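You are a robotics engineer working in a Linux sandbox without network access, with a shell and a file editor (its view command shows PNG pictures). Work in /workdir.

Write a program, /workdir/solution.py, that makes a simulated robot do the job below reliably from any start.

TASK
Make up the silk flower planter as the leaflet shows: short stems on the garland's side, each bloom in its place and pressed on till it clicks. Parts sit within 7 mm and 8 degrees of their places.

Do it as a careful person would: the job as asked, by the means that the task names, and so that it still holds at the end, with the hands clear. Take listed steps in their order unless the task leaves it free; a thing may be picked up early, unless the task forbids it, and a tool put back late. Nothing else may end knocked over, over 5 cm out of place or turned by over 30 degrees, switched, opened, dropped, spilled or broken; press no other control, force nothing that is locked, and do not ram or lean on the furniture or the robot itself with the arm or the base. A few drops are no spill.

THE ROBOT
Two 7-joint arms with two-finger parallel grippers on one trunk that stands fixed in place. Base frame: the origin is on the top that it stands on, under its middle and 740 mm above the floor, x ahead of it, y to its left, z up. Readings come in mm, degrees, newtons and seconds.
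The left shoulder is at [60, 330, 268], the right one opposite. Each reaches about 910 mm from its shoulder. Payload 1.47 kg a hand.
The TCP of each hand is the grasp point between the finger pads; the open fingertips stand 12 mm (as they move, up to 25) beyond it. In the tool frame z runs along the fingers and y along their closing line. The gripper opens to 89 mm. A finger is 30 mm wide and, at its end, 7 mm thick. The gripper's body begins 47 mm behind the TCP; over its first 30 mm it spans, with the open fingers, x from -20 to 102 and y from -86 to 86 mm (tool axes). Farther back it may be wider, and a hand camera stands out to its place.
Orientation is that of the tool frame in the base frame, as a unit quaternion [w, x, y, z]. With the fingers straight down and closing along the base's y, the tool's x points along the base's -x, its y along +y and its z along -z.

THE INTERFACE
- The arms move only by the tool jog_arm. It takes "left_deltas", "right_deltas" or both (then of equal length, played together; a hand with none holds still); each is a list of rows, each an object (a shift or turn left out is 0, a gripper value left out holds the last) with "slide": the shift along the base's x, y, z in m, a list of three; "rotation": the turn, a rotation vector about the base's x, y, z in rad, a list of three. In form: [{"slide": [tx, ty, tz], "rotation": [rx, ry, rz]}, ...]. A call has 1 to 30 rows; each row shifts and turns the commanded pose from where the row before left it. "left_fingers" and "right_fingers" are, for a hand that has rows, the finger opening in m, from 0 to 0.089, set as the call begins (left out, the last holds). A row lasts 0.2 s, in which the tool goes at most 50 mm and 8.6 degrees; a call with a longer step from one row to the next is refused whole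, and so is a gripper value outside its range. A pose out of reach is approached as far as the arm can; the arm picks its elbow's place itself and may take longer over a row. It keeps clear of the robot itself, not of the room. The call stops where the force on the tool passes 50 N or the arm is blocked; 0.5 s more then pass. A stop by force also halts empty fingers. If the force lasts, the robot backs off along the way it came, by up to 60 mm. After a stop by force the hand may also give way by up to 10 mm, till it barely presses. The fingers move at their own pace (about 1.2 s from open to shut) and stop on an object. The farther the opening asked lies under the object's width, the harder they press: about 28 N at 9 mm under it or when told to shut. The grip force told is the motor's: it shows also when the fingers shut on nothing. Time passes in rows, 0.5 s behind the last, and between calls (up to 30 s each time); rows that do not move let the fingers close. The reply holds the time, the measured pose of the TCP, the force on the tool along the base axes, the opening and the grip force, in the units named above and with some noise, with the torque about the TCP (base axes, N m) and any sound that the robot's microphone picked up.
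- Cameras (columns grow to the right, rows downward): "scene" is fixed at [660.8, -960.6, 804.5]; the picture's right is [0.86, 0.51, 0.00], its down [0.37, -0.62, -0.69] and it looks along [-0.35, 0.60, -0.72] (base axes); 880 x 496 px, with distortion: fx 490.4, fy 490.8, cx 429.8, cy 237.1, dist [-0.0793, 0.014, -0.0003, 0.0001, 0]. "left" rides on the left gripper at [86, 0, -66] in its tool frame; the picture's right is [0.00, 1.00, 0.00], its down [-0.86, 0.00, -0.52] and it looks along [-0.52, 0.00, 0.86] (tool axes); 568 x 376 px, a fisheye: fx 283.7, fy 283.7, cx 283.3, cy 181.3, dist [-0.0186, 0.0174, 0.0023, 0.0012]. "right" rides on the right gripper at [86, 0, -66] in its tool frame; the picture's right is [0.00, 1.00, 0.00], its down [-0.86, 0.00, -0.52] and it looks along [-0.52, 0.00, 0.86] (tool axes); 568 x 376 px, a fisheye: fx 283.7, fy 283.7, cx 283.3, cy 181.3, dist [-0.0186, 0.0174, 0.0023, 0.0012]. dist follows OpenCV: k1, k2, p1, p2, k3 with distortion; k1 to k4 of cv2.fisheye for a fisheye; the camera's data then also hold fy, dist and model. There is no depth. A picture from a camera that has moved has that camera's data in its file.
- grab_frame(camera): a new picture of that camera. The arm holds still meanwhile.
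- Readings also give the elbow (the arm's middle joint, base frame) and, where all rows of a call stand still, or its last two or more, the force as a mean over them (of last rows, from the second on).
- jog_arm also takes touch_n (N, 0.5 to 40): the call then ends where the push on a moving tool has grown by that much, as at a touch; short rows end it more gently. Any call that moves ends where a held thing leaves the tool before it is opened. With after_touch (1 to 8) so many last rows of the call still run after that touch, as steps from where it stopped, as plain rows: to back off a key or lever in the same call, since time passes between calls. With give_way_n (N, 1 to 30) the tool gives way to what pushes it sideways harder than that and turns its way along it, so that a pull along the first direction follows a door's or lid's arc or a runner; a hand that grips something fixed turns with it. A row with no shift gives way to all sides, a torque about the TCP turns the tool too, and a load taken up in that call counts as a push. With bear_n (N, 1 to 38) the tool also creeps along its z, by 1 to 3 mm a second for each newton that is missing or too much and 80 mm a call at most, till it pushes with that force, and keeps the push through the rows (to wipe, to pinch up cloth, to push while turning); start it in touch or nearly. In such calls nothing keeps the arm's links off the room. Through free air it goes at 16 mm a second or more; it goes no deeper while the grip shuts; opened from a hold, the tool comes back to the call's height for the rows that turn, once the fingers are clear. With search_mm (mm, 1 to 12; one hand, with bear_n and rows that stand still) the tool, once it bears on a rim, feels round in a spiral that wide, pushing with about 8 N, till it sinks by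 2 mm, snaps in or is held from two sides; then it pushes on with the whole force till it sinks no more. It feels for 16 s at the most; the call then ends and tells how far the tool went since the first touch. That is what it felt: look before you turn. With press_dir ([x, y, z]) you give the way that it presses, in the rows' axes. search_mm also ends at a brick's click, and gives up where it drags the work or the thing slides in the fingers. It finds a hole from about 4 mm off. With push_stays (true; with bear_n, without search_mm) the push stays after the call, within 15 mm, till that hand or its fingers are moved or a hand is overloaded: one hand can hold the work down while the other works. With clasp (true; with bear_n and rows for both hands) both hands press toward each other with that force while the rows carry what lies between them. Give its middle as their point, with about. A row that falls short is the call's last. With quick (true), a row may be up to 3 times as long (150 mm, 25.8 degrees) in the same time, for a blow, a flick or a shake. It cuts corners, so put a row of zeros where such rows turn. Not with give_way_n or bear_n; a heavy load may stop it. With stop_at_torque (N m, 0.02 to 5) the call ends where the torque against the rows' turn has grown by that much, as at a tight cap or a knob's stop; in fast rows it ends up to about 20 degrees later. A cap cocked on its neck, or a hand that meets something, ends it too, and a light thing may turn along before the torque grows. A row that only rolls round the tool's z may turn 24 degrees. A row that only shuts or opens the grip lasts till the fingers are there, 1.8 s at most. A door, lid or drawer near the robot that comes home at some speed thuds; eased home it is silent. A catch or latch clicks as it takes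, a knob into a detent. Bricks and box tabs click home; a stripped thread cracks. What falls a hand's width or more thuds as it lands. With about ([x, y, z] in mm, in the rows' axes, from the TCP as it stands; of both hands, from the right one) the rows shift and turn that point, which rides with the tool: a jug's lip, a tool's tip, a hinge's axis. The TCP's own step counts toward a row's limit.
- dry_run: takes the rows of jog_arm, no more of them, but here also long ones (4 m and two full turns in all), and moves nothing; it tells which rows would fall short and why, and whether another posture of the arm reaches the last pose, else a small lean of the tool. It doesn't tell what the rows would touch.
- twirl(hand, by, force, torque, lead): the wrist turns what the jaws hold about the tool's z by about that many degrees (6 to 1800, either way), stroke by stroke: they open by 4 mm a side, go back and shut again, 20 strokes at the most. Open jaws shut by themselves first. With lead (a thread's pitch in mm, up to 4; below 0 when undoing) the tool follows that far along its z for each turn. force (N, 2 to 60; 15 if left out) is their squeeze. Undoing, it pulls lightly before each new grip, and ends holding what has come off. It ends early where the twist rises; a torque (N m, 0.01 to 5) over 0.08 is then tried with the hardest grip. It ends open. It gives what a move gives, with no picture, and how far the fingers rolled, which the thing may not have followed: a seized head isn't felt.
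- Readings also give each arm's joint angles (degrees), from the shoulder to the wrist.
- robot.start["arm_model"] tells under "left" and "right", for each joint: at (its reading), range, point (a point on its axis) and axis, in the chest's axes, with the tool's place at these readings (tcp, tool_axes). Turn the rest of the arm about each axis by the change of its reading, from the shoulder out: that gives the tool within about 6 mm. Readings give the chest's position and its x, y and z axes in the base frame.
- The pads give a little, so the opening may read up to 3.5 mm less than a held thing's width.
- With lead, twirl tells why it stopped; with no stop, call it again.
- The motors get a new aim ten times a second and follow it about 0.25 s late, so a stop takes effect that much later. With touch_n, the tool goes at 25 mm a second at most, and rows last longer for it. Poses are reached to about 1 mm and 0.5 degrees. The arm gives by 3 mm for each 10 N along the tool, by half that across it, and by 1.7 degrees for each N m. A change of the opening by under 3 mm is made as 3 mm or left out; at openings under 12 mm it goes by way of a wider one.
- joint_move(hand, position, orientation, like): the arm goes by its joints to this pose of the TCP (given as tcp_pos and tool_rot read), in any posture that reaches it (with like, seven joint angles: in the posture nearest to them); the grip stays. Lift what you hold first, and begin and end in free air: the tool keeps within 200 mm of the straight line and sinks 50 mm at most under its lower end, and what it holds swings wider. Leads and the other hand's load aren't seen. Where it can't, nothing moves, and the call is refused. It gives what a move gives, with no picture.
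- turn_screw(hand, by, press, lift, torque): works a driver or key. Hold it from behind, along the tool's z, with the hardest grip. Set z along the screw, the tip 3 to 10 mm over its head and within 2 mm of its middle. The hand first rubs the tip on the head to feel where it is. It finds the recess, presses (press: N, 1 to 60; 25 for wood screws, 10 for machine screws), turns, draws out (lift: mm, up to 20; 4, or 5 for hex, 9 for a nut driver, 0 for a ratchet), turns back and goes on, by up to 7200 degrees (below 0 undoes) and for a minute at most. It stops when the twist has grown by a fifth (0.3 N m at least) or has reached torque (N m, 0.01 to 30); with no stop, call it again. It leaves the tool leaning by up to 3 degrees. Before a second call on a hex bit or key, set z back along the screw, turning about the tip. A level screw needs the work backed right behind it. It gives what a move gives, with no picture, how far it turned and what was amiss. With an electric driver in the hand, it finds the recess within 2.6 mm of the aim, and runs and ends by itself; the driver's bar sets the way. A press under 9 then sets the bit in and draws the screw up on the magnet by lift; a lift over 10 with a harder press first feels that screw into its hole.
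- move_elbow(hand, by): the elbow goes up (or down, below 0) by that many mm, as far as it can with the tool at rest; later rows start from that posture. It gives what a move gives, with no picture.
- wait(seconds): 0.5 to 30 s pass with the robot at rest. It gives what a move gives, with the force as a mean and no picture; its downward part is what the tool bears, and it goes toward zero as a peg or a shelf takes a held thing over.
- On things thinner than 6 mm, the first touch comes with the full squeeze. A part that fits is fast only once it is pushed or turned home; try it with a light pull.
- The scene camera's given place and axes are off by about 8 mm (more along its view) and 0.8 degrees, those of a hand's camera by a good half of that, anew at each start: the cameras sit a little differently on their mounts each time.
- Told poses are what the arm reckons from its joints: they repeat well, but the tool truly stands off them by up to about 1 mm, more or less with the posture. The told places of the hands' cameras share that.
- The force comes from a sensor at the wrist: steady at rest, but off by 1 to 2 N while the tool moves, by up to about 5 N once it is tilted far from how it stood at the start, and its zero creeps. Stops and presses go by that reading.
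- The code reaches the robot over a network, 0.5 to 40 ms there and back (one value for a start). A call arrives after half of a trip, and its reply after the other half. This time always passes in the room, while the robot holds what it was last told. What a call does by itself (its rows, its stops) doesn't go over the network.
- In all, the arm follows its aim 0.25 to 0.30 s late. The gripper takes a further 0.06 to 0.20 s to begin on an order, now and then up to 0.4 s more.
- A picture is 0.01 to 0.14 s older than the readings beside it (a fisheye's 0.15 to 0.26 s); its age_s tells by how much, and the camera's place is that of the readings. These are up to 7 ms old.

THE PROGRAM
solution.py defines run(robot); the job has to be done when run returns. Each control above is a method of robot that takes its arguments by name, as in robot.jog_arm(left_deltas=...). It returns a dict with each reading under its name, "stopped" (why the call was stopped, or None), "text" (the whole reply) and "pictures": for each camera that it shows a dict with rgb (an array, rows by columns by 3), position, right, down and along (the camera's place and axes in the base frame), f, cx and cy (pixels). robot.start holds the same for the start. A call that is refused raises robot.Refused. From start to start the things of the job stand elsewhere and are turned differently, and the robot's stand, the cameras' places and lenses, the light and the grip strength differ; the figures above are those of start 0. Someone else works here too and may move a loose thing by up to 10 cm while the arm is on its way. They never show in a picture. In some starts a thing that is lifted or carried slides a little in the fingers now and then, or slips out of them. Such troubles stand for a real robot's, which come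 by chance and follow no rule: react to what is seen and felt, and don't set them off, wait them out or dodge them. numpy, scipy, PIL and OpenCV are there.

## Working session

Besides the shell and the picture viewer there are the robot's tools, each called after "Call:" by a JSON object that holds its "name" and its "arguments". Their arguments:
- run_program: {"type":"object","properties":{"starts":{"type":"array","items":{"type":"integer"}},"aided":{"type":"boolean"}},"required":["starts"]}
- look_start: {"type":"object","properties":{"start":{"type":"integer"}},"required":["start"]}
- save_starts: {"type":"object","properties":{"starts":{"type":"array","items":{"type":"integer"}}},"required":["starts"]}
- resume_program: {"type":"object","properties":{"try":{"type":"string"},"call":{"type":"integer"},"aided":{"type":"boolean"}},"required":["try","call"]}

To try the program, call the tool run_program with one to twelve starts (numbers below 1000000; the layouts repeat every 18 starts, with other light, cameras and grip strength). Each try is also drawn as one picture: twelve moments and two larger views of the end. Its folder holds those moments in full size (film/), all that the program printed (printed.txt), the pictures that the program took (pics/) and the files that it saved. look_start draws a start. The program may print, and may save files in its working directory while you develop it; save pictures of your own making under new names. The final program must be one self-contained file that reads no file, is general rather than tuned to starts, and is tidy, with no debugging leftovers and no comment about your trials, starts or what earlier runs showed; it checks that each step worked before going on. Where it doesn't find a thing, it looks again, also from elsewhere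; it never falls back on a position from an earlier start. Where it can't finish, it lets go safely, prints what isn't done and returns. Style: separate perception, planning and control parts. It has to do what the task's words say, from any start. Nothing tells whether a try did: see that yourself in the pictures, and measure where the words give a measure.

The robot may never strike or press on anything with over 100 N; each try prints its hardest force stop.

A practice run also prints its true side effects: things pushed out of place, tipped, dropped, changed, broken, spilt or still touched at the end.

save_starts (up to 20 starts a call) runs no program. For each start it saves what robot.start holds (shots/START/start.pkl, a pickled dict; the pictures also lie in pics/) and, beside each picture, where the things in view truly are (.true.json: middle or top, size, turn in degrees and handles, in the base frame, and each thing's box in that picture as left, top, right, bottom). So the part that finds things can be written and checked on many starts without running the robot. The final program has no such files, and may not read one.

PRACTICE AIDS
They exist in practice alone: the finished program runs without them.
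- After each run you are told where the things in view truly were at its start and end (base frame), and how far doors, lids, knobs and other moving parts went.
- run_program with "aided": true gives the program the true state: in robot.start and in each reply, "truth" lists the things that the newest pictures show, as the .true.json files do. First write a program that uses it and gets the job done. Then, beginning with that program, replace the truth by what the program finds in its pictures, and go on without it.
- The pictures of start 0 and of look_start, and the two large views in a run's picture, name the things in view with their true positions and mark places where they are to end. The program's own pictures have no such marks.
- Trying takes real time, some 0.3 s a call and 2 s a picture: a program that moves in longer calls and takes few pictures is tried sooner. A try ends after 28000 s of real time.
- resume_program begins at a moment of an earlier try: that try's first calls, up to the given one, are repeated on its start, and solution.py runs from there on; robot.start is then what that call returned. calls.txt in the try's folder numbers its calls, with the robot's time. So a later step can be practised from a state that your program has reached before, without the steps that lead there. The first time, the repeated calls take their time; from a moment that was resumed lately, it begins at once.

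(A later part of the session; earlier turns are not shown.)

```bash
cd /workdir && ls && wc -l src/*.py && cat build.sh && cat src/s_job.py
```

```text
__pycache__
build.sh
pics
runs
shots
solution.py
src
src_bak1
src_bak2
src_bak3
src_bak4
src_bak5
src_bak6
src_bak7
src_bak8
start0
tmp
   126 src/a_head.py
   286 src/b_kit.py
   192 src/c_view.py
   302 src/d_fit.py
   249 src/e_find.py
   204 src/f_scene.py
    71 src/k_kin.py
    48 src/l_body.py
   106 src/m_world.py
   126 src/n_route.py
    96 src/o_look.py
   454 src/p_grasp.py
   154 src/r_rig.py
   516 src/s_job.py
  2930 total
#!/bin/bash
cd /workdir; cat "$@" > solution.py; python3 -m py_compile solution.py
SAFE_HEIGHT, SURVEY_HEIGHT = 313.0, 425.0
HEXAGONS = np.vstack([np.zeros(3), heading(np.array([0, 180, 60, 240, 120, 300])),
                      1.73 * heading(np.array([30, 210, 330, 150, 90, 270])), 2 * heading(np.array([0, 180]))])


class Job:
    """The leaflet's steps. One hand works while the other waits; after any trouble the table is looked over anew."""
    MOST_TROUBLES, MOST_MOVES = 14, 60

    def __init__(self, robot):
        self.rig = Rig(robot)
        self.scene = self.hand = self.hold = self.taken = None
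        self.surveyed, self.way_back, self.misses = False, [], []
        self.calibrated, self.refined = set(), set()
        self.setbacks = Trouble, robot.Refused, ValueError, LookupError

    # ---- The whole job

    def run(self):
        troubles, in_doubt = 0, True
        for _ in range(self.MOST_MOVES):
            try:
                if in_doubt:
                    self.recover()
                    self.survey()
                    self.put_loads_aside()
                    in_doubt = False
                if self.scene.open_steps():
                    self.advance()
                else:
                    self.check_result()
                    break
            except self.setbacks as trouble:
                print(f"Trouble: {trouble}.")
                in_doubt, troubles = True, troubles + 1
                if troubles > self.MOST_TROUBLES:
                    break
        self.finish()

    def advance(self):
        """Do the next thing that the leaflet asks for, or prepare it."""
        scene, step = self.scene, self.scene.open_steps()[0]
        if scene.seated and not scene.garland_known:
            return self.find_garland()
        for hole, _ in scene.mounted:
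            if hole in scene.unchecked:
                return self.check_stem(hole)
        if scene.seated and not scene.mounted:
            for hand in (other(self.hand), self.hand):
                self.refine_camera(hand)
        hole, plan = self.choose(step)
        plan = self.pick(plan)
        if plan is None:
            return
        if not plan.mounting:
            self.set_down([plan.place])
        elif step[hole] == "holder":
            self.seat_holder(plan)
        elif step[hole] in STEM_LENGTH:
            self.plant_stem(plan, hole)
        else:
            self.press_bloom(plan, hole)

    def choose(self, step):
        """The hole to work toward, the farthest first, and the transfer to make for it."""
        places = {hole: self.scene.place(hole, kind) for hole, kind in step.items()}
        shoulder = self.rig.arms[self.nearest_hand()].shoulder
        for hole in sorted(places, key=lambda hole: -norm(places[hole].middle - shoulder)):
            plan = self.planner().next_move(step[hole], places[hole])
            if plan:
                return hole, plan
        raise Trouble(f"no way is found to bring {name(places[hole])} to its place")

    def check_result(self):
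        """Look the finished planter over from both ends of its front."""
        self.use(self.nearest_hand())
        middle = self.scene.holder.pose.out((0, 0, 150))
        views = self.inspect(middle, 270, 45, bearing(self.scene.holder.pose.R[:, 1]))
        for key in self.scene.mounted:
            if presence(self.scene.standing(*key), views, self.scene.walls()) < 0:
                raise Trouble(f"{name(self.scene.mounted[key])} is not at hole {key[0]}")

    def finish(self):
        try:
            self.recover()
            self.put_loads_aside()
            if self.hand:
                self.park(self.hand)
        except self.setbacks as trouble:
            print(f"The hand stays where it is: {trouble}.")
        steps = self.scene.open_steps() if self.scene else STEPS
        undone = ", ".join(kind for step in steps for kind in step.values())
        print(f"Not done: {undone}." if undone else "The planter is made up.")

    def recover(self):
        """Open fingers that have lost their load, and draw back into free air."""
        rig = self.rig
        for hand, load in rig.held().items():
            if not rig.grips(hand, load.kind):
                rig.loads[hand] = None
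                rig.fingers(hand, self.hold.opening)
        while self.way_back:
            rig.feel(self.hand, self.way_back.pop(), 15.0)

    def put_loads_aside(self):
        for hand in self.rig.held():
            self.use(hand)
            self.set_down(resting_places(self.scene, self.taken, self.rig.arms[hand].shoulder))

    # ---- Arms

    def room(self):
        if self.surveyed:
            return self.scene.room() + [TABLE_TOP]
        return [self.scene.table.wall(), TABLE_TOP, Unexplored(self.scene.table, self.rig.shoulders)]

    def space(self):
        return self.rig.space(self.hand, self.room())

    def nearest_hand(self):
        table = self.scene.table
        planter = self.scene.crates.get("planter")
        work = planter.middle if planter else table.frame.out([*(table.low + table.high) / 2, 0])
        return min(HANDS, key=lambda hand: norm(self.rig.arms[hand].shoulder - work))

    def planner(self):
        """A planner that counts on the working arm making way for the other."""
        rig, stations = self.rig, {}
        for hand in (self.nearest_hand(), other(self.nearest_hand())):
            rest = rig.solids(other(hand))[:None if hand == self.hand else 1]
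            stations[hand] = Space(rig.arms[hand], hand_spheres(50), [], rest), rig.joints(hand)
        return Planner(self.scene, stations, self.misses)

    def park(self, hand):
        table, space = self.scene.table, self.rig.space(hand, self.room())
        middle = table.frame.into(self.rig.arms[self.nearest_hand()].shoulder)[0]
        work = Box(table.frame, (middle - 420, table.low[1] + 140, 0), (middle + 420, table.high[1] - 150, 600))
        self.rig.travel(space, parking(space, self.rig.joints(hand), work))

    def use(self, hand):
        if hand != self.hand:
            self.hand = hand
            self.park(other(hand))

    # ---- Looking

    def go_to_any(self, space, poses, costs, near=None, through=None):
        """Go to the handiest pose that the arm can get to, in a posture like the one given. False if to none.

        The way there may lead through another space."""
        here = self.rig.joints(space.arm.hand) if near is None else near
        for _ in range(3):
            found = poses and best_posture(space, here, poses, costs)
            if not found:
                break
            try:
                self.rig.travel(through or space, found[1])
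                return True
            except NoWay:
                costs = costs + [300 * (norm(pose.p - poses[found[0]].p) < 90) for pose in poses]
        return False

    def look_at(self, target, distance, slant, bearings, near=None, line=np.zeros(3)):
        """Close pictures of a point, one for each yaw and side of it that the hand can get to."""
        views = []
        for yaw, side in bearings:
            poses, costs = viewpoints(target, distance, slant, yaw, side, views, self.scene.room(), line)
            if self.go_to_any(self.space(), poses, costs, near):
                views.append(self.rig.photo(self.hand))
        return views

    def inspect(self, target, distance, slant, yaw, near=None, line=np.zeros(3)):
        """Close pictures of a point from either side of a yaw."""
        views = self.look_at(target, distance, slant, [(yaw, -1), (yaw, 1)], near, line)
        if not views:
            raise Trouble("no free place is found to look from")
        return views

    def look_round(self, target, distance, yaw):
        return self.look_at(target, distance, 20, [(yaw + turned, 0) for turned in (0, 120, 240)])

    def survey(self):
        """Look the table over from above, with more pictures and with the other hand while something is missing."""
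        rig = self.rig
        overview = rig.photo("scene")
        if self.scene is None:
            feet = [Turned(level(shoulder), UP, [(0, 75), (300, 75)]) for shoulder in rig.shoulders]
            self.scene = Scene(find_table(overview), CAMERA_POLE + feet)
        scene = self.scene
        held = list(rig.held().values())
        height = SURVEY_HEIGHT + 70 * len(held)
        self.surveyed, views = False, []
        for hand in HANDS:
            self.rise(hand, height + 15)
        coverage = Coverage(spots_to_survey(overview, scene.table, rig.shoulders), height)
        near = self.nearest_hand()
        for hand, most in ((near, 9), (other(near), 4), (near, 6), (other(near), 5)):
            self.use(hand)
            views += self.sweep(coverage, most)
            if not self.calibrated:
                views += self.calibrate(find_crate("holder", views, scene.table, least=0.5), views, 330)
            elif hand not in self.calibrated:
                self.compare(views)
            trusted = [rig.cameras[known] for known in self.calibrated]
            scene.take_stock([view for view in views if view.camera in trusted])
            if not scene.unseen(held):
                break
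            coverage.wanted += 1
        needed = ["holder", "planter"] + [kind for step in scene.open_steps()[:1] for kind in step.values()]
        if any(kind not in [thing.kind for thing in [*scene.crates.values(), *scene.loose, *held]] for kind in needed):
            raise Trouble("not found: " + ", ".join(scene.unseen(held)))
        self.surveyed = True

    def rise(self, hand, height):
        """Bring an arm up from among the things that are known, to over whatever else may stand on the table."""
        rig, scene = self.rig, self.scene
        known = rig.space(hand, (scene.room() if scene.crates else [scene.table.wall()]) + [TABLE_TOP])
        blind, pose = known.among(self.room()), rig.pose(hand)
        lack = SAFE_HEIGHT - (pose.out(known.tool_spheres[:, :3])[:, 2] - known.tool_spheres[:, 3]).min()
        if 0 < lack < 60 and follow(known, rig.joints(hand), [pose.shifted(lack * UP)]) is not None:
            rig.glide(hand, pose.shifted(lack * UP))
        here = rig.joints(hand)
        if blind.slack(here, TRAVEL_GAP)[0] < min(known.slack(here, TRAVEL_GAP)[0], 0) - 3:
            poses = [looking(level(pose.p) + shift + height * UP, 0, 25, yaw)
                     for yaw in range(0, 360, 45) for shift in 90 * HEXAGONS[:13]]
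            self.go_to_any(blind, poses, np.zeros(len(poses)), through=known)

    def sweep(self, coverage, most):
        rig, hand = self.rig, self.hand
        if not rig.loads[hand]:
            rig.fingers(hand, WIDE_OPEN)
        views = [rig.photo(hand)]
        coverage.add(views[0])
        while len(views) <= most and self.go_to_any(self.space(), *coverage.viewpoints(views[0])):
            views.append(rig.photo(hand))
            coverage.add(views[-1])
        for view in views:
            view.renew()
        return views

    def calibrate(self, holder, views, distance):
        """Learn how the hand's camera sits from pictures of the holder's holes; returns the pictures taken for it."""
        if holder is None:
            return []
        camera, former = self.rig.cameras[self.hand], self.rig.cameras[self.hand].correction
        close = self.look_round(holder.pose.out((0, 0, SIZES["holder"][2])), distance, bearing(holder.pose.R[:, 1]))
        own = [view for view in views + close if view.camera is camera]
        for reach in (18, 5):
            holder, count = fit_holes(holder, own, [camera], reach)
        if count >= 8 and camera.plausible:
            self.calibrated.add(self.hand)
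        else:
            camera.correct(former)
        return close

    def compare(self, views):
        """Learn how the hand's camera sits from its pictures of things that the other camera has placed."""
        camera = self.rig.cameras[self.hand]
        own = [view for view in views if view.camera is camera]
        things = [thing for thing in self.scene.things() if thing.kind != "leaflet"]
        if own and fit_camera(own, things) > 150 and camera.plausible:
            self.calibrated.add(self.hand)
        else:
            camera.correct(np.zeros(6))

    def refine_camera(self, hand):
        """Calibrate from close by, once, if that hand can get there."""
        holder = self.scene.holder
        in_reach = norm(level(holder.middle - self.rig.arms[hand].shoulder)) < 820
        if hand not in self.refined and holder.lean < 3 and in_reach:
            self.use(hand)
            self.scene.confirm(self.calibrate(holder, self.scene.views, 210), holder.middle)
            self.refined.add(hand)

    def find_garland(self):
        self.use(self.nearest_hand())
        planter, views = self.scene.crates["planter"], []
        shoulder = self.rig.arms[self.hand].shoulder
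        for side, along in itertools.product((1, -1), (0, 1)):
            inward = planter.pose.R[:, 1] * np.sign(planter.pose.R[:, 1] @ (planter.middle - shoulder)) * side
            views += self.look_at(planter.middle - 38 * inward, 210, 52, [(bearing(inward), along)])
            self.scene.confirm(views[-1:], planter.middle)
            self.scene.turn_to_garland(views)
            if self.scene.garland_known:
                return
        raise Trouble("the garland is not seen on either side")

    # ---- Picking

    def pick(self, plan):
        """Look closely at the thing, plan anew, and take it up. Returns the plan that is followed, if one is left."""
        rig, scene, hand = self.rig, self.scene, plan.hand
        self.refine_camera(hand)
        self.use(hand)
        if hand not in self.calibrated:
            self.compare(self.look_round(plan.thing.middle, 300, yaw_of(plan.pick.goal)))
        thing = self.study(plan.thing, plan.pick)
        plan = self.planner().transfer(hand, thing, plan.place, plan.mounting)
        if plan is None:
            return None
        self.hold, self.taken, visit = plan.hold, thing, plan.pick
        self.misses.append(visit.goal)
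        rig.fingers(hand, self.hold.opening)
        rig.travel(self.space(), visit.posture)
        view = rig.photo(hand)
        scene.confirm([view], thing.middle)
        if thing.kind == "holder" and pushed_along(thing, view):
            raise Trouble("the holder has been moved along itself")
        self.way_back = [visit.aside]
        self.grip(visit.goal, thing)
        rig.loads[hand] = thing.placed(rig.pose(hand).inverse())
        scene.remove(thing)
        self.way_back = [visit.aloft, visit.above]
        self.withdraw()
        if not rig.grips(hand, thing.kind):
            raise Trouble(f"{name(thing)} did not come along")
        self.misses.pop()
        return plan

    def study(self, thing, visit):
        """The thing as it shows from the side on which it is to be taken and, if it lies askew, from others."""
        scene, is_stem = self.scene, thing.kind in STEM_LENGTH
        slant = 20 if thing.kind == "holder" else 28 if is_stem and thing.lean > 45 else 55
        line = thing.axis if is_stem else np.zeros(3)
        views = self.inspect(thing.middle, 200, slant, yaw_of(visit.goal), visit.posture, line)
        if thing.kind == "holder" and thing.lean > 3:
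            sides = [(bearing(thing.pose.R[:, 0]) + side, 0) for side in (90, -90)]
            views += self.look_at(thing.middle, 230, 45, sides)
        scene.confirm(views, thing.middle)
        thing = scene.restudy(thing, views if len(views) > 1 else views + scene.views)
        if thing.kind in BLOOMS and 20 < thing.lean < 160:
            thing = scene.restudy(thing, views + self.inspect(thing.middle, 200, 55, bearing(thing.axis)))
        return thing

    def grip(self, goal, thing):
        rig, hand = self.rig, self.hand
        short = rig.feel(hand, goal, 5.0, creep=8)
        if short > 3.5 or rig.pose(hand).gap(goal)[0] > 4.5:
            raise Trouble(f"the fingers came to a stop {short:.0f} mm short of {name(thing)}")
        if rig.state["stopped"]:
            rig.shift(hand, 1.5 * UP)
        width = rig.fingers(hand, self.hold.squeeze)
        if not rig.grips(hand, thing.kind):
            rig.fingers(hand, self.hold.opening)
            raise Trouble(f"the fingers closed to {width:.0f} mm on {name(thing)}")

    def withdraw(self):
        while self.way_back:
            self.rig.glide(self.hand, self.way_back.pop(), touch=12.0)

    # ---- Putting

    def check_load(self, view):
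        """Take in how the load lies in the fingers now."""
        rig, hand = self.rig, self.hand
        if not rig.grips(hand, rig.loads[hand].kind):
            raise Trouble(f"{name(rig.loads[hand])} is no longer in the hand")
        rig.loads[hand] = study_load(rig.loads[hand], view) or rig.loads[hand]
        self.hold = replace(self.hold, load=rig.loads[hand])

    def bring(self, places, planned=None):
        """Carry the load to just above the first of the places that the arm can reach. A visit that was planned
        will do if no better one is found and the load lies as it was meant to.

        Returns that place, the visit, and a picture from there."""
        rig, hand = self.rig, self.hand
        for place in places:
            space = self.space()
            visit = best_visit(space, rig.joints(hand), put_visits(self.scene.room(), self.hold, place), picking=False)
            if visit is None and planned and self.aim(planned, place).gap(planned.goal)[0] < 3:
                visit = planned
            if visit:
                rig.travel(space, visit.posture)
                self.way_back = [visit.aloft]
                rig.glide(hand, visit.above)
                view = rig.photo(hand)
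                self.check_load(view)
                self.scene.confirm([view], place.middle)
                return place, visit, view
        raise Trouble(f"{name(rig.loads[hand])} can't be brought to its place as it is held")

    def aim(self, visit, place):
        """The tool pose, like the visit's, at which the load as it lies now is let go at the place."""
        held = self.rig.loads[self.hand].placed(visit.goal)
        goal = held.motion_to(drop_point(self.hold, place)) * visit.goal
        distance, angle = goal.gap(visit.goal)
        if distance > 14 or angle > 10:
            raise Trouble(f"{name(place)} has shifted in the hand")
        return goal

    def let_go(self, visit):
        rig, hand = self.rig, self.hand
        rig.fingers(hand, self.hold.opening)
        rig.loads[hand] = None
        self.way_back = [rig.pose(hand).shifted(visit.aside.p - visit.goal.p)]
        self.withdraw()

    def probe(self, goal, depth, spacing, touch):
        """Lower the load past a rim that lies so far above the goal. Where it meets the rim, try beside; where it
        catches just below, push a little harder.

        Returns the goal as far aside as it went in."""
        rig, hand = self.rig, self.hand
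        for offset in spacing * HEXAGONS @ turn(UP, yaw_of(goal)).T:
            aim = goal.shifted(offset)
            rig.glide(hand, aim.shifted((depth + 4) * UP))
            short = rig.feel(hand, aim.shifted((depth - 7) * UP), touch, creep=11)
            if 2.5 <= short < 5:
                short = rig.feel(hand, aim.shifted((depth - 7) * UP), 2 * touch, creep=5)
            if short < 2.5:
                return aim
            rig.shift(hand, (aim.p[2] + depth + 4 - rig.pose(hand).p[2]) * UP)
        raise Trouble(f"{name(rig.loads[hand])} does not go in")

    def sink(self, goal, touch, leeway):
        """Lower the load to the goal or till it bears, which must be within the leeway."""
        short = self.rig.feel(self.hand, goal, touch, creep=8)
        if short > leeway:
            raise Trouble(f"{name(self.rig.loads[self.hand])} sticks {short:.0f} mm above its place")

    def seat_holder(self, plan):
        scene, planter = self.scene, self.scene.crates["planter"]
        views = self.inspect(planter.middle + 26 * UP, 250, 25, yaw_of(plan.put.goal), near=plan.put.posture)
        scene.confirm(views, planter.middle)
        self.check_load(views[-1])
        scene.add(fit_rim(planter, views))
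        place, visit, _ = self.bring([scene.place(None, "holder")], plan.put)
        self.sink(self.enter_planter(self.aim(visit, place), drop_point(self.hold, place)), 8.0, 12.0)
        scene.add(planter_round(self.rig.held()[self.hand]))
        scene.add(scene.place(None, "holder"))
        self.let_go(visit)

    def enter_planter(self, goal, holder):
        """Dip a corner of the holder in, bring it up against the end wall and then the side wall, and level it.

        Returns the goal as far aside as the walls turned out to be."""
        rig, hand = self.rig, self.hand
        space = rig.space(hand, self.room(), hand_spheres(rig.opening(hand)))
        entry = best_entry(space, rig.joints(hand), goal, holder)
        leans, offset, stroke = entry.leans(), entry.first_offset(), entry.STANDOFF + entry.PLAY + 2.5
        rig.glide(hand, entry.pose(leans[0], offset + (entry.DIP + 6) * UP))
        self.sink(entry.pose(leans[0], offset), 4.0, 2.5)
        for wall, lean, then in zip((entry.end, entry.side), leans, leans[1:]):
            short = rig.feel(hand, entry.pose(lean, offset + stroke * wall), 4.0, creep=stroke)
            offset = offset + (stroke - short + entry.DIP * (lean @ UP) @ wall - entry.PLAY) * wall
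            rig.glide(hand, entry.pose(then, offset))
        return goal.shifted(level(offset))

    def plant_stem(self, plan, hole):
        scene, kind = self.scene, plan.thing.kind
        top = scene.holder.pose.out(HOLES[hole])
        views = self.inspect(top, 200, 28, yaw_of(plan.put.goal), near=plan.put.posture)
        scene.confirm(views, top)
        self.check_load(views[-1])
        scene.restudy_holder(views)
        place, visit, _ = self.bring([scene.place(hole, kind)], plan.put)
        goal, depth = self.aim(visit, place), sunk(drop_point(self.hold, place))
        scene.unchecked.add(hole)
        self.sink(self.probe(goal, depth, 3.5, 3.5), 4.0, max(depth - 14, 3))
        scene.mount(hole, place)
        self.let_go(visit)

    def check_stem(self, hole):
        """See whether a stem has sunk to the bottom of its hole."""
        place = self.scene.place(hole, stem_for(hole))
        views = self.inspect(place.at(place.length - 45), 190, 60, yaw_of(self.rig.pose(self.hand)))
        self.scene.check_hole(hole, views)

    def press_bloom(self, plan, hole):
        rig, scene, hand, kind = self.rig, self.scene, self.hand, plan.thing.kind
        tip = scene.standing(hole, stem_for(hole)).tip
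        views = self.inspect(tip - 15 * UP, 170, 58, yaw_of(plan.put.goal), near=plan.put.posture)
        scene.confirm(views, tip)
        self.check_load(views[-1])
        scene.restudy_stem(hole, views)
        _, visit, view = self.bring([scene.place(hole, kind)], plan.put)
        scene.restudy_stem(hole, views + [view.bare()] * 3)
        place = scene.place(hole, kind)
        idle = rig.force(hand)
        self.press(self.probe(self.aim(visit, place), sunk(place), 2.5, 3.0), idle)
        scene.mount(hole, place)
        self.let_go(visit)

    def press(self, goal, idle):
        """Push the bloom straight down, bit by bit, till it clicks; then take the push off."""
        rig, hand = self.rig, self.hand
        start = asked = rig.pose(hand).p
        try:
            while not rig.heard("snap"):
                here = rig.pose(hand).p
                if norm(rig.force(hand) - idle) > 42 or here[2] < goal.p[2] - 9:
                    raise Trouble(f"{name(rig.loads[hand])} does not click")
                step = 0.7 * level(start - here) - 1.2 * UP
                rig.shift(hand, step)
                asked = asked + step
        finally:
            if not rig.state["stopped"]:
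                rig.shift(hand, rig.pose(hand).p - asked)

    def set_down(self, places):
        """Put the load on the table. One that meets it early, as it lies askew in the fingers, is pressed level."""
        place, visit, _ = self.bring(places)
        goal = self.aim(visit, place).shifted(-1.0 * UP)
        if self.rig.feel(self.hand, goal, 3.5, creep=8) > 8:
            self.rig.feel(self.hand, goal, 8.0, creep=8)
        self.scene.add(place)
        self.let_go(visit)


def yaw_of(tool):
    """The way that the hand's camera faces, seen from above."""
    return bearing(tool.R[:, 1]) - 90


def run(robot):
    Job(robot).run()
```

```bash
cd /workdir && cat src/a_head.py src/m_world.py src/n_route.py src/r_rig.py
```

```text
"""Make up the silk flower planter with a two-armed robot.

Units are mm, degrees and newtons; places are in the base frame unless said otherwise.
The file has four parts: geometry, perception, planning and control.
"""
import copy
import itertools
import weakref
from collections import Counter
from dataclasses import dataclass, field, replace

import cv2
import numpy as np
from scipy import ndimage, optimize
from scipy.spatial.distance import cdist
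from scipy.spatial.transform import Rotation

UP = np.array([0.0, 0.0, 1.0])
HANDS = ("left", "right")
RANDOM = np.random.default_rng(0)


class Trouble(Exception):
    """A step did not work out; the text says what was seen or felt."""


class NoWay(Trouble):
    """An arm can't get to where it should, though it has touched nothing."""


# ======================================================================================
# Geometry
# ======================================================================================

def unit(v):
    v = np.asarray(v, float)
    return v / np.maximum(np.linalg.norm(v, axis=-1, keepdims=True), 1e-12)


def norm(v):
    return np.linalg.norm(v, axis=-1)


def grid(*axes):
    return np.stack(np.meshgrid(*axes, indexing="ij"), -1).astype(float)


def heading(degrees):
    """The level unit vector at this angle from the base's x."""
    a = np.radians(degrees)
    return np.stack([np.cos(a), np.sin(a), np.zeros_like(a)], -1)


def bearing(v):
    return np.degrees(np.arctan2(v[1], v[0]))


def level(v):
    return np.asarray(v, float) * [1.0, 1.0, 0.0]


def turn(axis, degrees):
    return Rotation.from_rotvec(unit(axis) * np.radians(degrees)).as_matrix()


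def angle_between(a, b):
    return np.degrees(np.arccos(np.clip(np.sum(unit(a) * unit(b), -1), -1, 1)))


def turn_between(a, b):
    """The smallest turn that takes direction a to direction b."""
    return turn(np.cross(a, b), angle_between(a, b))


def axes_from(z, x):
    """Right-handed axes (as columns) with this z, and x as near to the given one as can be."""
    z = unit(z)
    x = unit(np.asarray(x, float) - z * np.dot(x, z))
    return np.column_stack([x, np.cross(z, x), z])


class Pose:
    """A rigid placement: origin p and axes R (as columns)."""

    def __init__(self, p=(0, 0, 0), R=np.eye(3)):
        self.p, self.R = np.array(p, float), np.array(R, float)

    def __mul__(self, other):
        return Pose(self.p + self.R @ other.p, self.R @ other.R)

    def inverse(self):
        return Pose(-self.R.T @ self.p, self.R.T)

    def out(self, points):
        """From this frame to its parent."""
        return np.asarray(points, float) @ self.R.T + self.p

    def into(self, points):
        """From the parent to this frame."""
        return (np.asarray(points, float) - self.p) @ self.R

    def shifted(self, shift):
        return Pose(self.p + shift, self.R)

    def turned(self, R, about):
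        return Pose(about + R @ (self.p - about), R @ self.R)

    def gap(self, other):
        """Distance and angle to another pose."""
        angle = Rotation.from_matrix(other.R @ self.R.T).magnitude()
        return norm(other.p - self.p), np.degrees(angle)

    def toward(self, other, share):
        spin = Rotation.from_matrix(other.R @ self.R.T).as_rotvec()
        return Pose(self.p + share * (other.p - self.p),
                    Rotation.from_rotvec(share * spin).as_matrix() @ self.R)

    def nudged(self, six):
        """Shifted (mm) and turned (degrees) by six small numbers in its own axes."""
        return self * Pose(six[:3], Rotation.from_rotvec(np.radians(six[3:])).as_matrix())


def upright(p, yaw):
    return Pose(p, turn(UP, yaw))


class Unexplored:
    """All that might stand on the table before it has been looked at. Nothing tall stands at the arms' feet."""

    def __init__(self, table, feet):
        self.column = Box(table.frame, (*table.low - 40, -2000), (*table.high + 40, 2000))
        self.feet = level(feet)
        self.bounds = np.array([-2000, -2000, 0]), np.array([2000, 2000, 275])

    def distance(self, points):
        top = np.interp(cdist(level(points), self.feet).min(1), (170, 260), (150, 275))
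        return np.maximum(points[:, 2] - top, self.column.distance(points))


TABLE_TOP = Box(Pose(), (-2000, -2000, -300), (2000, 2000, 0))
CAMERA_POLE = [Turned((-12, 0, 0), UP, [(0, 52), (105, 52), (150, 30), (640, 30), (650, 100), (950, 100)]),
               Box(Pose(), (-115, -28, 85), (48, 28, 115))]
POLE_SPHERES = np.vstack([beads((-12, 0, 10, 62), (-12, 0, 100, 58)), beads((-12, 0, 140, 36), (-12, 0, 650, 36)),
                          beads((-100, 0, 100, 32), (25, 0, 100, 32))])
# No arm reaches round the back of the pole.
DIVIDE = Box(Pose(), (-1000, -1, 0), (-12, 1, 1300))
# Where the controller lets no gripper go: round the arms' feet and the foot of the camera's pole.
KEEP_OUT = [Balls(np.vstack([beads((77, y, 53, 73), (77, y, 74, 73)),
                             beads((55, y, 56, 73), (55, y, 200, 73), spacing=0.4)]))
            for y in (-330, 330)] + [Balls(np.array([(-12, 0, 35, 68)]))]
GRIPPER_RIM = np.flatnonzero(np.abs(hand_spheres(0)[:, 3] - 4) > 3)


def carried(spheres, R, t):
    """Centres of these spheres for each of many turns and shifts."""
    return spheres[:, :3] @ R.transpose(0, 2, 1) + t[:, None]


class Arm(Kinematics):
    """An arm's joints together with its shape. It doesn't lean far back, nor straighten its elbow or wrist."""
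    LEAST = (-180, -72, -180, 33, -180, 6, -180)

    def __init__(self, hand, model, chest):
        super().__init__(model, chest)
        side = 1 if hand == "right" else -1
        self.hand, self.low = hand, np.maximum(self.low, self.LEAST)
        self.shape = [spheres * [1, side, 1, 1] + [*self.shoulder, 0] for spheres in LINK_SPHERES]
        self.link_of = np.concatenate([[k] * len(spheres) for k, spheres in enumerate(self.shape)])
        self.link_radii = np.concatenate([spheres[:, 3] for spheres in self.shape])
        self.flange = np.array([[*(level(self.shoulder) + 45 * heading(yaw)), 28] for yaw in range(0, 360, 30)])

    def link_centres(self, R, t):
        return np.concatenate([carried(spheres, R[:, k], t[:, k]) for k, spheres in enumerate(self.shape)], 1)

    def solids(self, q, tool_spheres, berth=0.0):
        """The arm at rest as an obstacle, from its foot out; beyond the shoulder it is thicker by the berth."""
        centres = self.link_centres(*self.links(q))[0]
        links = np.column_stack([centres, self.link_radii + berth * np.minimum(self.link_of / 2, 1)])
        tool = placed_spheres(tool_spheres, self.pose(q)) + [0, 0, 0, berth]
        return [Balls(links[self.link_of < 2]), Balls(links[(self.link_of >= 2) & (self.link_of < 5)]),
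                Balls(links[self.link_of >= 5]), Balls(tool)]


class Space:
    """Where one arm may go, with its gripper and load as given, among the solids of the room and of the other arm."""
    LINK_GAP, ROBOT_GAP, SELF_GAP, JOINT_GAP = 22.0, 22.0, 6.0, 7.0

    def __init__(self, arm, tool_spheres, room, other_arm):
        self.arm, self.tool_spheres, self.room, self.other_arm = arm, tool_spheres, room, other_arm
        self.robot = [*CAMERA_POLE, DIVIDE, *other_arm]

    def among(self, room):
        return Space(self.arm, self.tool_spheres, room, self.other_arm)

    def opened(self, opening):
        return Space(self.arm, hand_spheres(opening), self.room, self.other_arm)

    def tool_gap(self, p, R):
        """The gap between the room and the gripper with its load, for many poses."""
        return clearance(self.room, carried(self.tool_spheres, R, p), self.tool_spheres[:, 3]).min(1)

    def arm_slack(self, q):
        """What is left of the safety gaps that concern the links and the robot itself."""
        arm = self.arm
        R, t = arm.links(q)
        p, tool_R = arm.tool_poses(R, t)
        links, radii = arm.link_centres(R, t), arm.link_radii
        moving = arm.link_of >= 2
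        coarse = self.tool_spheres[(self.tool_spheres[:, 3] > 7.5) | (np.arange(len(self.tool_spheres)) % 4 == 0)]
        tool, rim = carried(coarse, tool_R, p), self.tool_spheres[GRIPPER_RIM]
        slack = [clearance(self.room, links[:, moving], radii[moving]).min(1) - self.LINK_GAP,
                 clearance(self.robot, links[:, moving], radii[moving]).min(1) - self.ROBOT_GAP,
                 clearance(self.robot, tool, coarse[:, 3]).min(1) - self.ROBOT_GAP + 10,
                 clearance(KEEP_OUT, carried(rim, tool_R, p), rim[:, 3]).min(1) - 4,
                 3 * (arm.room(q) - self.JOINT_GAP)]
        for near, far, far_radii, gap in (
                (arm.link_of <= 3, tool, coarse[:, 3], self.ROBOT_GAP),
                (arm.link_of == 4, tool, coarse[:, 3], self.SELF_GAP),
                (arm.link_of == 5, tool[:, coarse[:, 2] > -140], coarse[coarse[:, 2] > -140, 3], self.SELF_GAP),
                (arm.link_of <= 2, links[:, arm.link_of >= 5], radii[arm.link_of >= 5], self.SELF_GAP + 8),
                (arm.link_of <= 1, links[:, arm.link_of == 4], radii[arm.link_of == 4], self.SELF_GAP + 8)):
            a = links[:, near]
            square = (a * a).sum(-1)[:, :, None] + (far * far).sum(-1)[:, None] - 2 * a @ far.transpose(0, 2, 1)
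            slack.append((np.sqrt(np.maximum(square, 0)) - radii[near, None] - far_radii).min((1, 2)) - gap)
        return np.min(slack, 0)

    def slack(self, q, gap):
        """Above 0 where the postures are free, with this gap round the gripper."""
        q = np.atleast_2d(q)
        return np.minimum(self.arm_slack(q), self.tool_gap(*self.arm.tool_poses(*self.arm.links(q))) - gap)


JOINT_WEIGHT = np.array([1.0, 1.0, 0.8, 0.8, 0.55, 0.55, 0.3])
TRAVEL_GAP = 22.0


def effort(a, b):
    return norm((a - b) * JOINT_WEIGHT)


def strain(q):
    """How far postures are from an easy one: elbow up, joints well inside their ranges and out of line."""
    q = np.atleast_2d(q)
    return (0.5 * np.abs(q[:, 2]) + 0.25 * np.abs(q[:, 4]) + np.maximum(np.abs(q[:, 1]) - 65, 0)
            + 1.5 * np.maximum(np.abs(q[:, [0, 2, 4, 6]]) - 145, 0).sum(1)
            + 2.0 * np.maximum(55 - q[:, 3], 0) + 1.5 * np.maximum(np.abs(q[:, 5] - 90) - 60, 0))


def seed_postures(arm, p, count):
    """Rough postures from which to solve for each of the places p; count for each."""
    p = np.repeat(p, count, 0)
    way = np.degrees(np.arctan2(*(p - arm.shoulder)[:, [1, 0]].T)) * arm.axes[0][2]
    seeds = RANDOM.normal([0, 0, 0, 110, 0, 70, 0], [30, 25, 35, 20, 60, 45, 100], (len(p), 7))
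    seeds[:, 0] += way
    return np.clip(seeds, arm.low + 10, arm.high - 10)


def postures(space, poses, count=10, near=None):
    """Free postures for the poses, as (index of the pose, joints, slack)."""
    p, R = np.array([pose.p for pose in poses]), np.array([pose.R for pose in poses])
    seeds = seed_postures(space.arm, p, count)
    if near is not None:
        seeds[::count] = near
    index = np.repeat(np.arange(len(poses)), count)
    q, solved = space.arm.solve(p[index], R[index], seeds, steps=24, centring=0.25)
    index, q = index[solved], q[solved]
    slack = space.arm_slack(q) if len(q) else np.zeros(0)
    return index[slack > 0], q[slack > 0], slack[slack > 0]


def follow(space, q, poses):
    """The postures that straight moves through the poses lead to from q, or None where they are not free."""
    here, path = space.arm.pose(q), [q]
    for pose in poses:
        distance, angle = here.gap(pose)
        for share in np.linspace(0, 1, int(max(distance / 30, angle / 10)) + 2)[1:]:
            step = here.toward(pose, share)
            q, solved = space.arm.solve(step.p, step.R, path[-1][None], steps=8)
            if not solved[0] or np.abs(q[0] - path[-1]).max() > 28:
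                return None
            path.append(q[0])
        here = pose
    path = np.array(path)
    return path if space.arm_slack(path).min() > min(-4, space.arm_slack(path[:1])[0] - 2) else None


def route(space, start, goal):
    """Postures to pass, each in a straight line of the joints, from start to goal; None if none is found."""
    ends = np.array([start, goal])
    lack = np.maximum(1.0 - space.slack(ends, TRAVEL_GAP), 0)
    if lack[1] > TRAVEL_GAP + 6:
        return None

    def free(a, b):
        """The share of the way from a to b that is free. Near the ends, the gaps may be as small as there."""
        q = np.linspace(a, b, int(effort(a, b) / 1.2) + 2)
        pardon = np.max([lack[k] * np.clip(1.15 - effort(q, ends[k]) / 25, 0, 1) for k in (0, 1)], 0)
        for first in range(0, len(q), 24):
            hits = np.flatnonzero(space.slack(q[first:first + 24], TRAVEL_GAP) + pardon[first:first + 24] < 0)
            if len(hits):
                return max(first + hits[0] - 2, 0) / (len(q) - 1)
        return 1.0

    if free(start, goal) == 1:
        return [goal]
    trees = [[(start, None)], [(goal, None)]]
    for tree in trees:
        pose = space.arm.pose(tree[0][0])
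        for rise in (60, 130, 220):
            q, solved = space.arm.solve(pose.p + rise * UP, pose.R, tree[-1][0][None])
            if solved[0] and free(tree[-1][0], q[0]) == 1:
                tree.append((q[0], tree[-1]))

    def grow(tree, target):
        parent = min(tree, key=lambda node: effort(node[0], target))
        share = free(parent[0], target)
        if share == 1 or share * effort(parent[0], target) > 4:
            tree.append((parent[0] + share * (target - parent[0]), parent))
            return tree[-1], share == 1
        return None, False

    def trail(node):
        return [] if node is None else trail(node[1]) + [node[0]]

    for attempt in range(400):
        side = attempt % 2
        if attempt < 2:
            node = trees[side][-1]
        else:
            blend = start + RANDOM.random() * (goal - start)
            spread = min(20 + attempt / 3, 70) / JOINT_WEIGHT ** 0.7
            node, _ = grow(trees[side], np.clip(RANDOM.normal(blend, spread), space.arm.low, space.arm.high))
        if node is None:
            continue
        other, joined = grow(trees[1 - side], node[0])
        if joined:
            a, b = (node, other) if side == 0 else (other, node)
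            return shortened(trail(a) + trail(b)[::-1][1:], free)[1:]
    return None


def shortened(path, free):
    for _ in range(2):
        kept = [path[0]]
        at = 0
        while at < len(path) - 1:
            at = next((k for k in range(len(path) - 1, at + 1, -1) if free(path[at], path[k]) == 1), at + 1)
            kept.append(path[at])
        for k in range(1, len(kept) - 1):
            for share in (0.6, 0.3):
                nearer = kept[k] + share * ((kept[k - 1] + kept[k + 1]) / 2 - kept[k])
                if free(kept[k - 1], nearer) == 1 and free(nearer, kept[k + 1]) == 1:
                    kept[k] = nearer
                    break
        path = kept
    return path


# ======================================================================================
# Control
# ======================================================================================

WIDE_OPEN = 88.0
WIDTHS = {"holder": (53.5, 65), "long": (3.5, 11), "short": (3.5, 11), **dict.fromkeys(BLOOMS, (34.5, 49))}


def other(hand):
    return HANDS[1 - HANDS.index(hand)]


class Rig:
    """The robot's readings, cameras and plain moves."""

    def __init__(self, robot):
        self.robot, self.state = robot, robot.start
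        self.arms = {hand: Arm(hand, self.state["arm_model"][hand], self.state["chest position"]) for hand in HANDS}
        self.shoulders = [arm.shoulder for arm in self.arms.values()]
        self.cameras = {name: Camera() for name in ("scene", *HANDS)}
        self.loads = dict.fromkeys(HANDS)

    def joints(self, hand):
        return np.array(self.state[hand + "_joint angles"], float)

    def pose(self, hand):
        axes = Rotation.from_quat(np.roll(self.state[hand + "_tool_rot"], -1)).as_matrix()
        return Pose(self.state[hand + "_tcp_pos"], axes)

    def opening(self, hand):
        return float(np.clip(self.state[hand + "_grip_width"], 0, 89))

    def force(self, hand):
        return np.array(self.state[hand + "_force"], float)

    def heard(self, sound):
        return any(sound in line for line in self.state["text"].splitlines() if "heard" in line)

    def grips(self, hand, kind):
        """Whether the fingers press on something as wide as a thing of this kind."""
        low, high = WIDTHS[kind]
        return low < self.opening(hand) < high and self.state[hand + "_grip_force"] > 5

    def held(self):
        """The loads by hand, as they now lie in the room."""
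        return {hand: load.placed(self.pose(hand)) for hand, load in self.loads.items() if load}

    def tool_spheres(self, hand):
        load = self.loads[hand]
        return np.vstack([hand_spheres(self.opening(hand))] + ([load.spheres()] if load else []))

    def solids(self, hand, berth=35.0):
        return self.arms[hand].solids(self.joints(hand), self.tool_spheres(hand), berth)

    def space(self, hand, room, tool_spheres=None):
        tool_spheres = self.tool_spheres(hand) if tool_spheres is None else tool_spheres
        return Space(self.arms[hand], tool_spheres, room, self.solids(other(hand)))

    def photo(self, camera):
        self.state = self.robot.wait(seconds=0.5)
        picture = self.robot.grab_frame(camera=camera)["pictures"][camera]
        spheres, grippers = [POLE_SPHERES], {}
        for hand in HANDS:
            *links, _ = self.solids(hand, berth=0)
            grippers[hand] = placed_spheres(hand_spheres(self.opening(hand)), self.pose(hand)) + [0, 0, 0, 1]
            spheres += [np.column_stack([balls.centres, balls.radii + 6]) for balls in links]
            spheres += [grippers[hand], self.arms[hand].flange]
            if self.loads[hand]:
                spheres.append(placed_spheres(self.loads[hand].spheres(), self.pose(hand)) + [0, 0, 0, 2])
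        tool = self.pose(camera) if camera in HANDS else None
        return View(picture, self.cameras[camera], np.vstack(spheres), tool, grippers.get(camera))

    def travel(self, space, goal):
        """Go by the joints to a posture, round whatever is in the way."""
        hand = space.arm.hand
        for _ in range(4):
            path = route(space, self.joints(hand), goal)
            if path is None:
                break
            if all(self._swing(space.arm, corner, corner is path[-1]) for corner in path):
                return
        raise NoWay(f"the {hand} arm finds no free way")

    def _swing(self, arm, goal, last):
        """One straight line of the joints, in steps that the arm accepts. False if it takes a posture of its own."""
        start = self.joints(arm.hand)
        stops = list(np.linspace(goal, start, int(effort(start, goal) / 55) + 2)[:-1])
        while stops:
            q = stops[-1]
            if not self._joint_move(arm, q):
                if effort(start, q) > 8:
                    stops.append((start + q) / 2)
                    continue
                self.glide(arm.hand, arm.pose(q), leeway=16.0)
            start = stops.pop()
            planned, taken = arm.link_centres(*arm.links([q, self.joints(arm.hand)]))[:, arm.link_of >= 3]
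            if norm(planned - taken).max() > 60 and (stops or not last):
                return False
        return True

    def _joint_move(self, arm, q):
        pose = arm.pose(q)
        try:
            self.state = self.robot.joint_move(
                hand=arm.hand, position=pose.p.tolist(), like=q.tolist(),
                orientation=np.roll(Rotation.from_matrix(pose.R).as_quat(), 1).tolist())
        except self.robot.Refused:
            return False
        if self.state["stopped"]:
            raise Trouble(f"the {arm.hand} arm was stopped on its way: {self.state['stopped']}")
        return True

    def jog(self, hand, rows, **options):
        self.state = self.robot.jog_arm(**{hand + "_deltas": rows}, **options)
        return self.state["stopped"]

    def feel(self, hand, goal, touch, creep=0.0):
        """Go in a straight line, slowly over the last mm, till something pushes back. Returns the way that is left."""
        start = self.pose(hand)
        distance, angle = start.gap(goal)
        slow = np.linspace(min(creep, distance), 0, int(min(creep, distance) / 1.5) + 2 if creep else 1)
        brisk = np.linspace(distance, slow[0], int(max((distance - slow[0]) / 20, angle / 6)) + 2)
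        shares = -np.diff(np.concatenate([brisk, slow[1:]])) / max(distance, 1e-6)
        turns = np.where(np.arange(len(shares)) < len(brisk) - 1, 1 / (len(brisk) - 1), 0)
        spin = Rotation.from_matrix(goal.R @ start.R.T).as_rotvec()
        rows = [{"slide": (share * (goal.p - start.p) / 1000).tolist(), "rotation": (part * spin).tolist()}
                for share, part in zip(shares, turns)]
        stopped = self.jog(hand, rows, touch_n=touch)
        if stopped and "as was asked" not in stopped:
            raise Trouble(f"the {hand} arm was stopped: {stopped}")
        return (goal.p - self.pose(hand).p) @ unit(goal.p - start.p)

    def glide(self, hand, goal, touch=8.0, leeway=4.0):
        """Go in a straight line through what should be free air."""
        for _ in range(2):
            self.feel(hand, goal, touch)
            distance, angle = self.pose(hand).gap(goal)
            if self.state["stopped"] or distance < 2.5 and angle < 2:
                break
        if distance > leeway or angle > 0.75 * leeway:
            trouble = Trouble if self.state["stopped"] else NoWay
            raise trouble(f"the {hand} hand came to a stop {distance:.0f} mm from its aim")

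    def shift(self, hand, by):
        """A plain short move, which may press on something."""
        stopped = self.jog(hand, [{"slide": (np.asarray(by) / 1000).tolist()}])
        if stopped:
            raise Trouble(f"the {hand} arm was stopped: {stopped}")

    def fingers(self, hand, opening):
        self.jog(hand, [{"slide": [0, 0, 0]}], **{hand + "_fingers": opening / 1000})
        return self.opening(hand)
```

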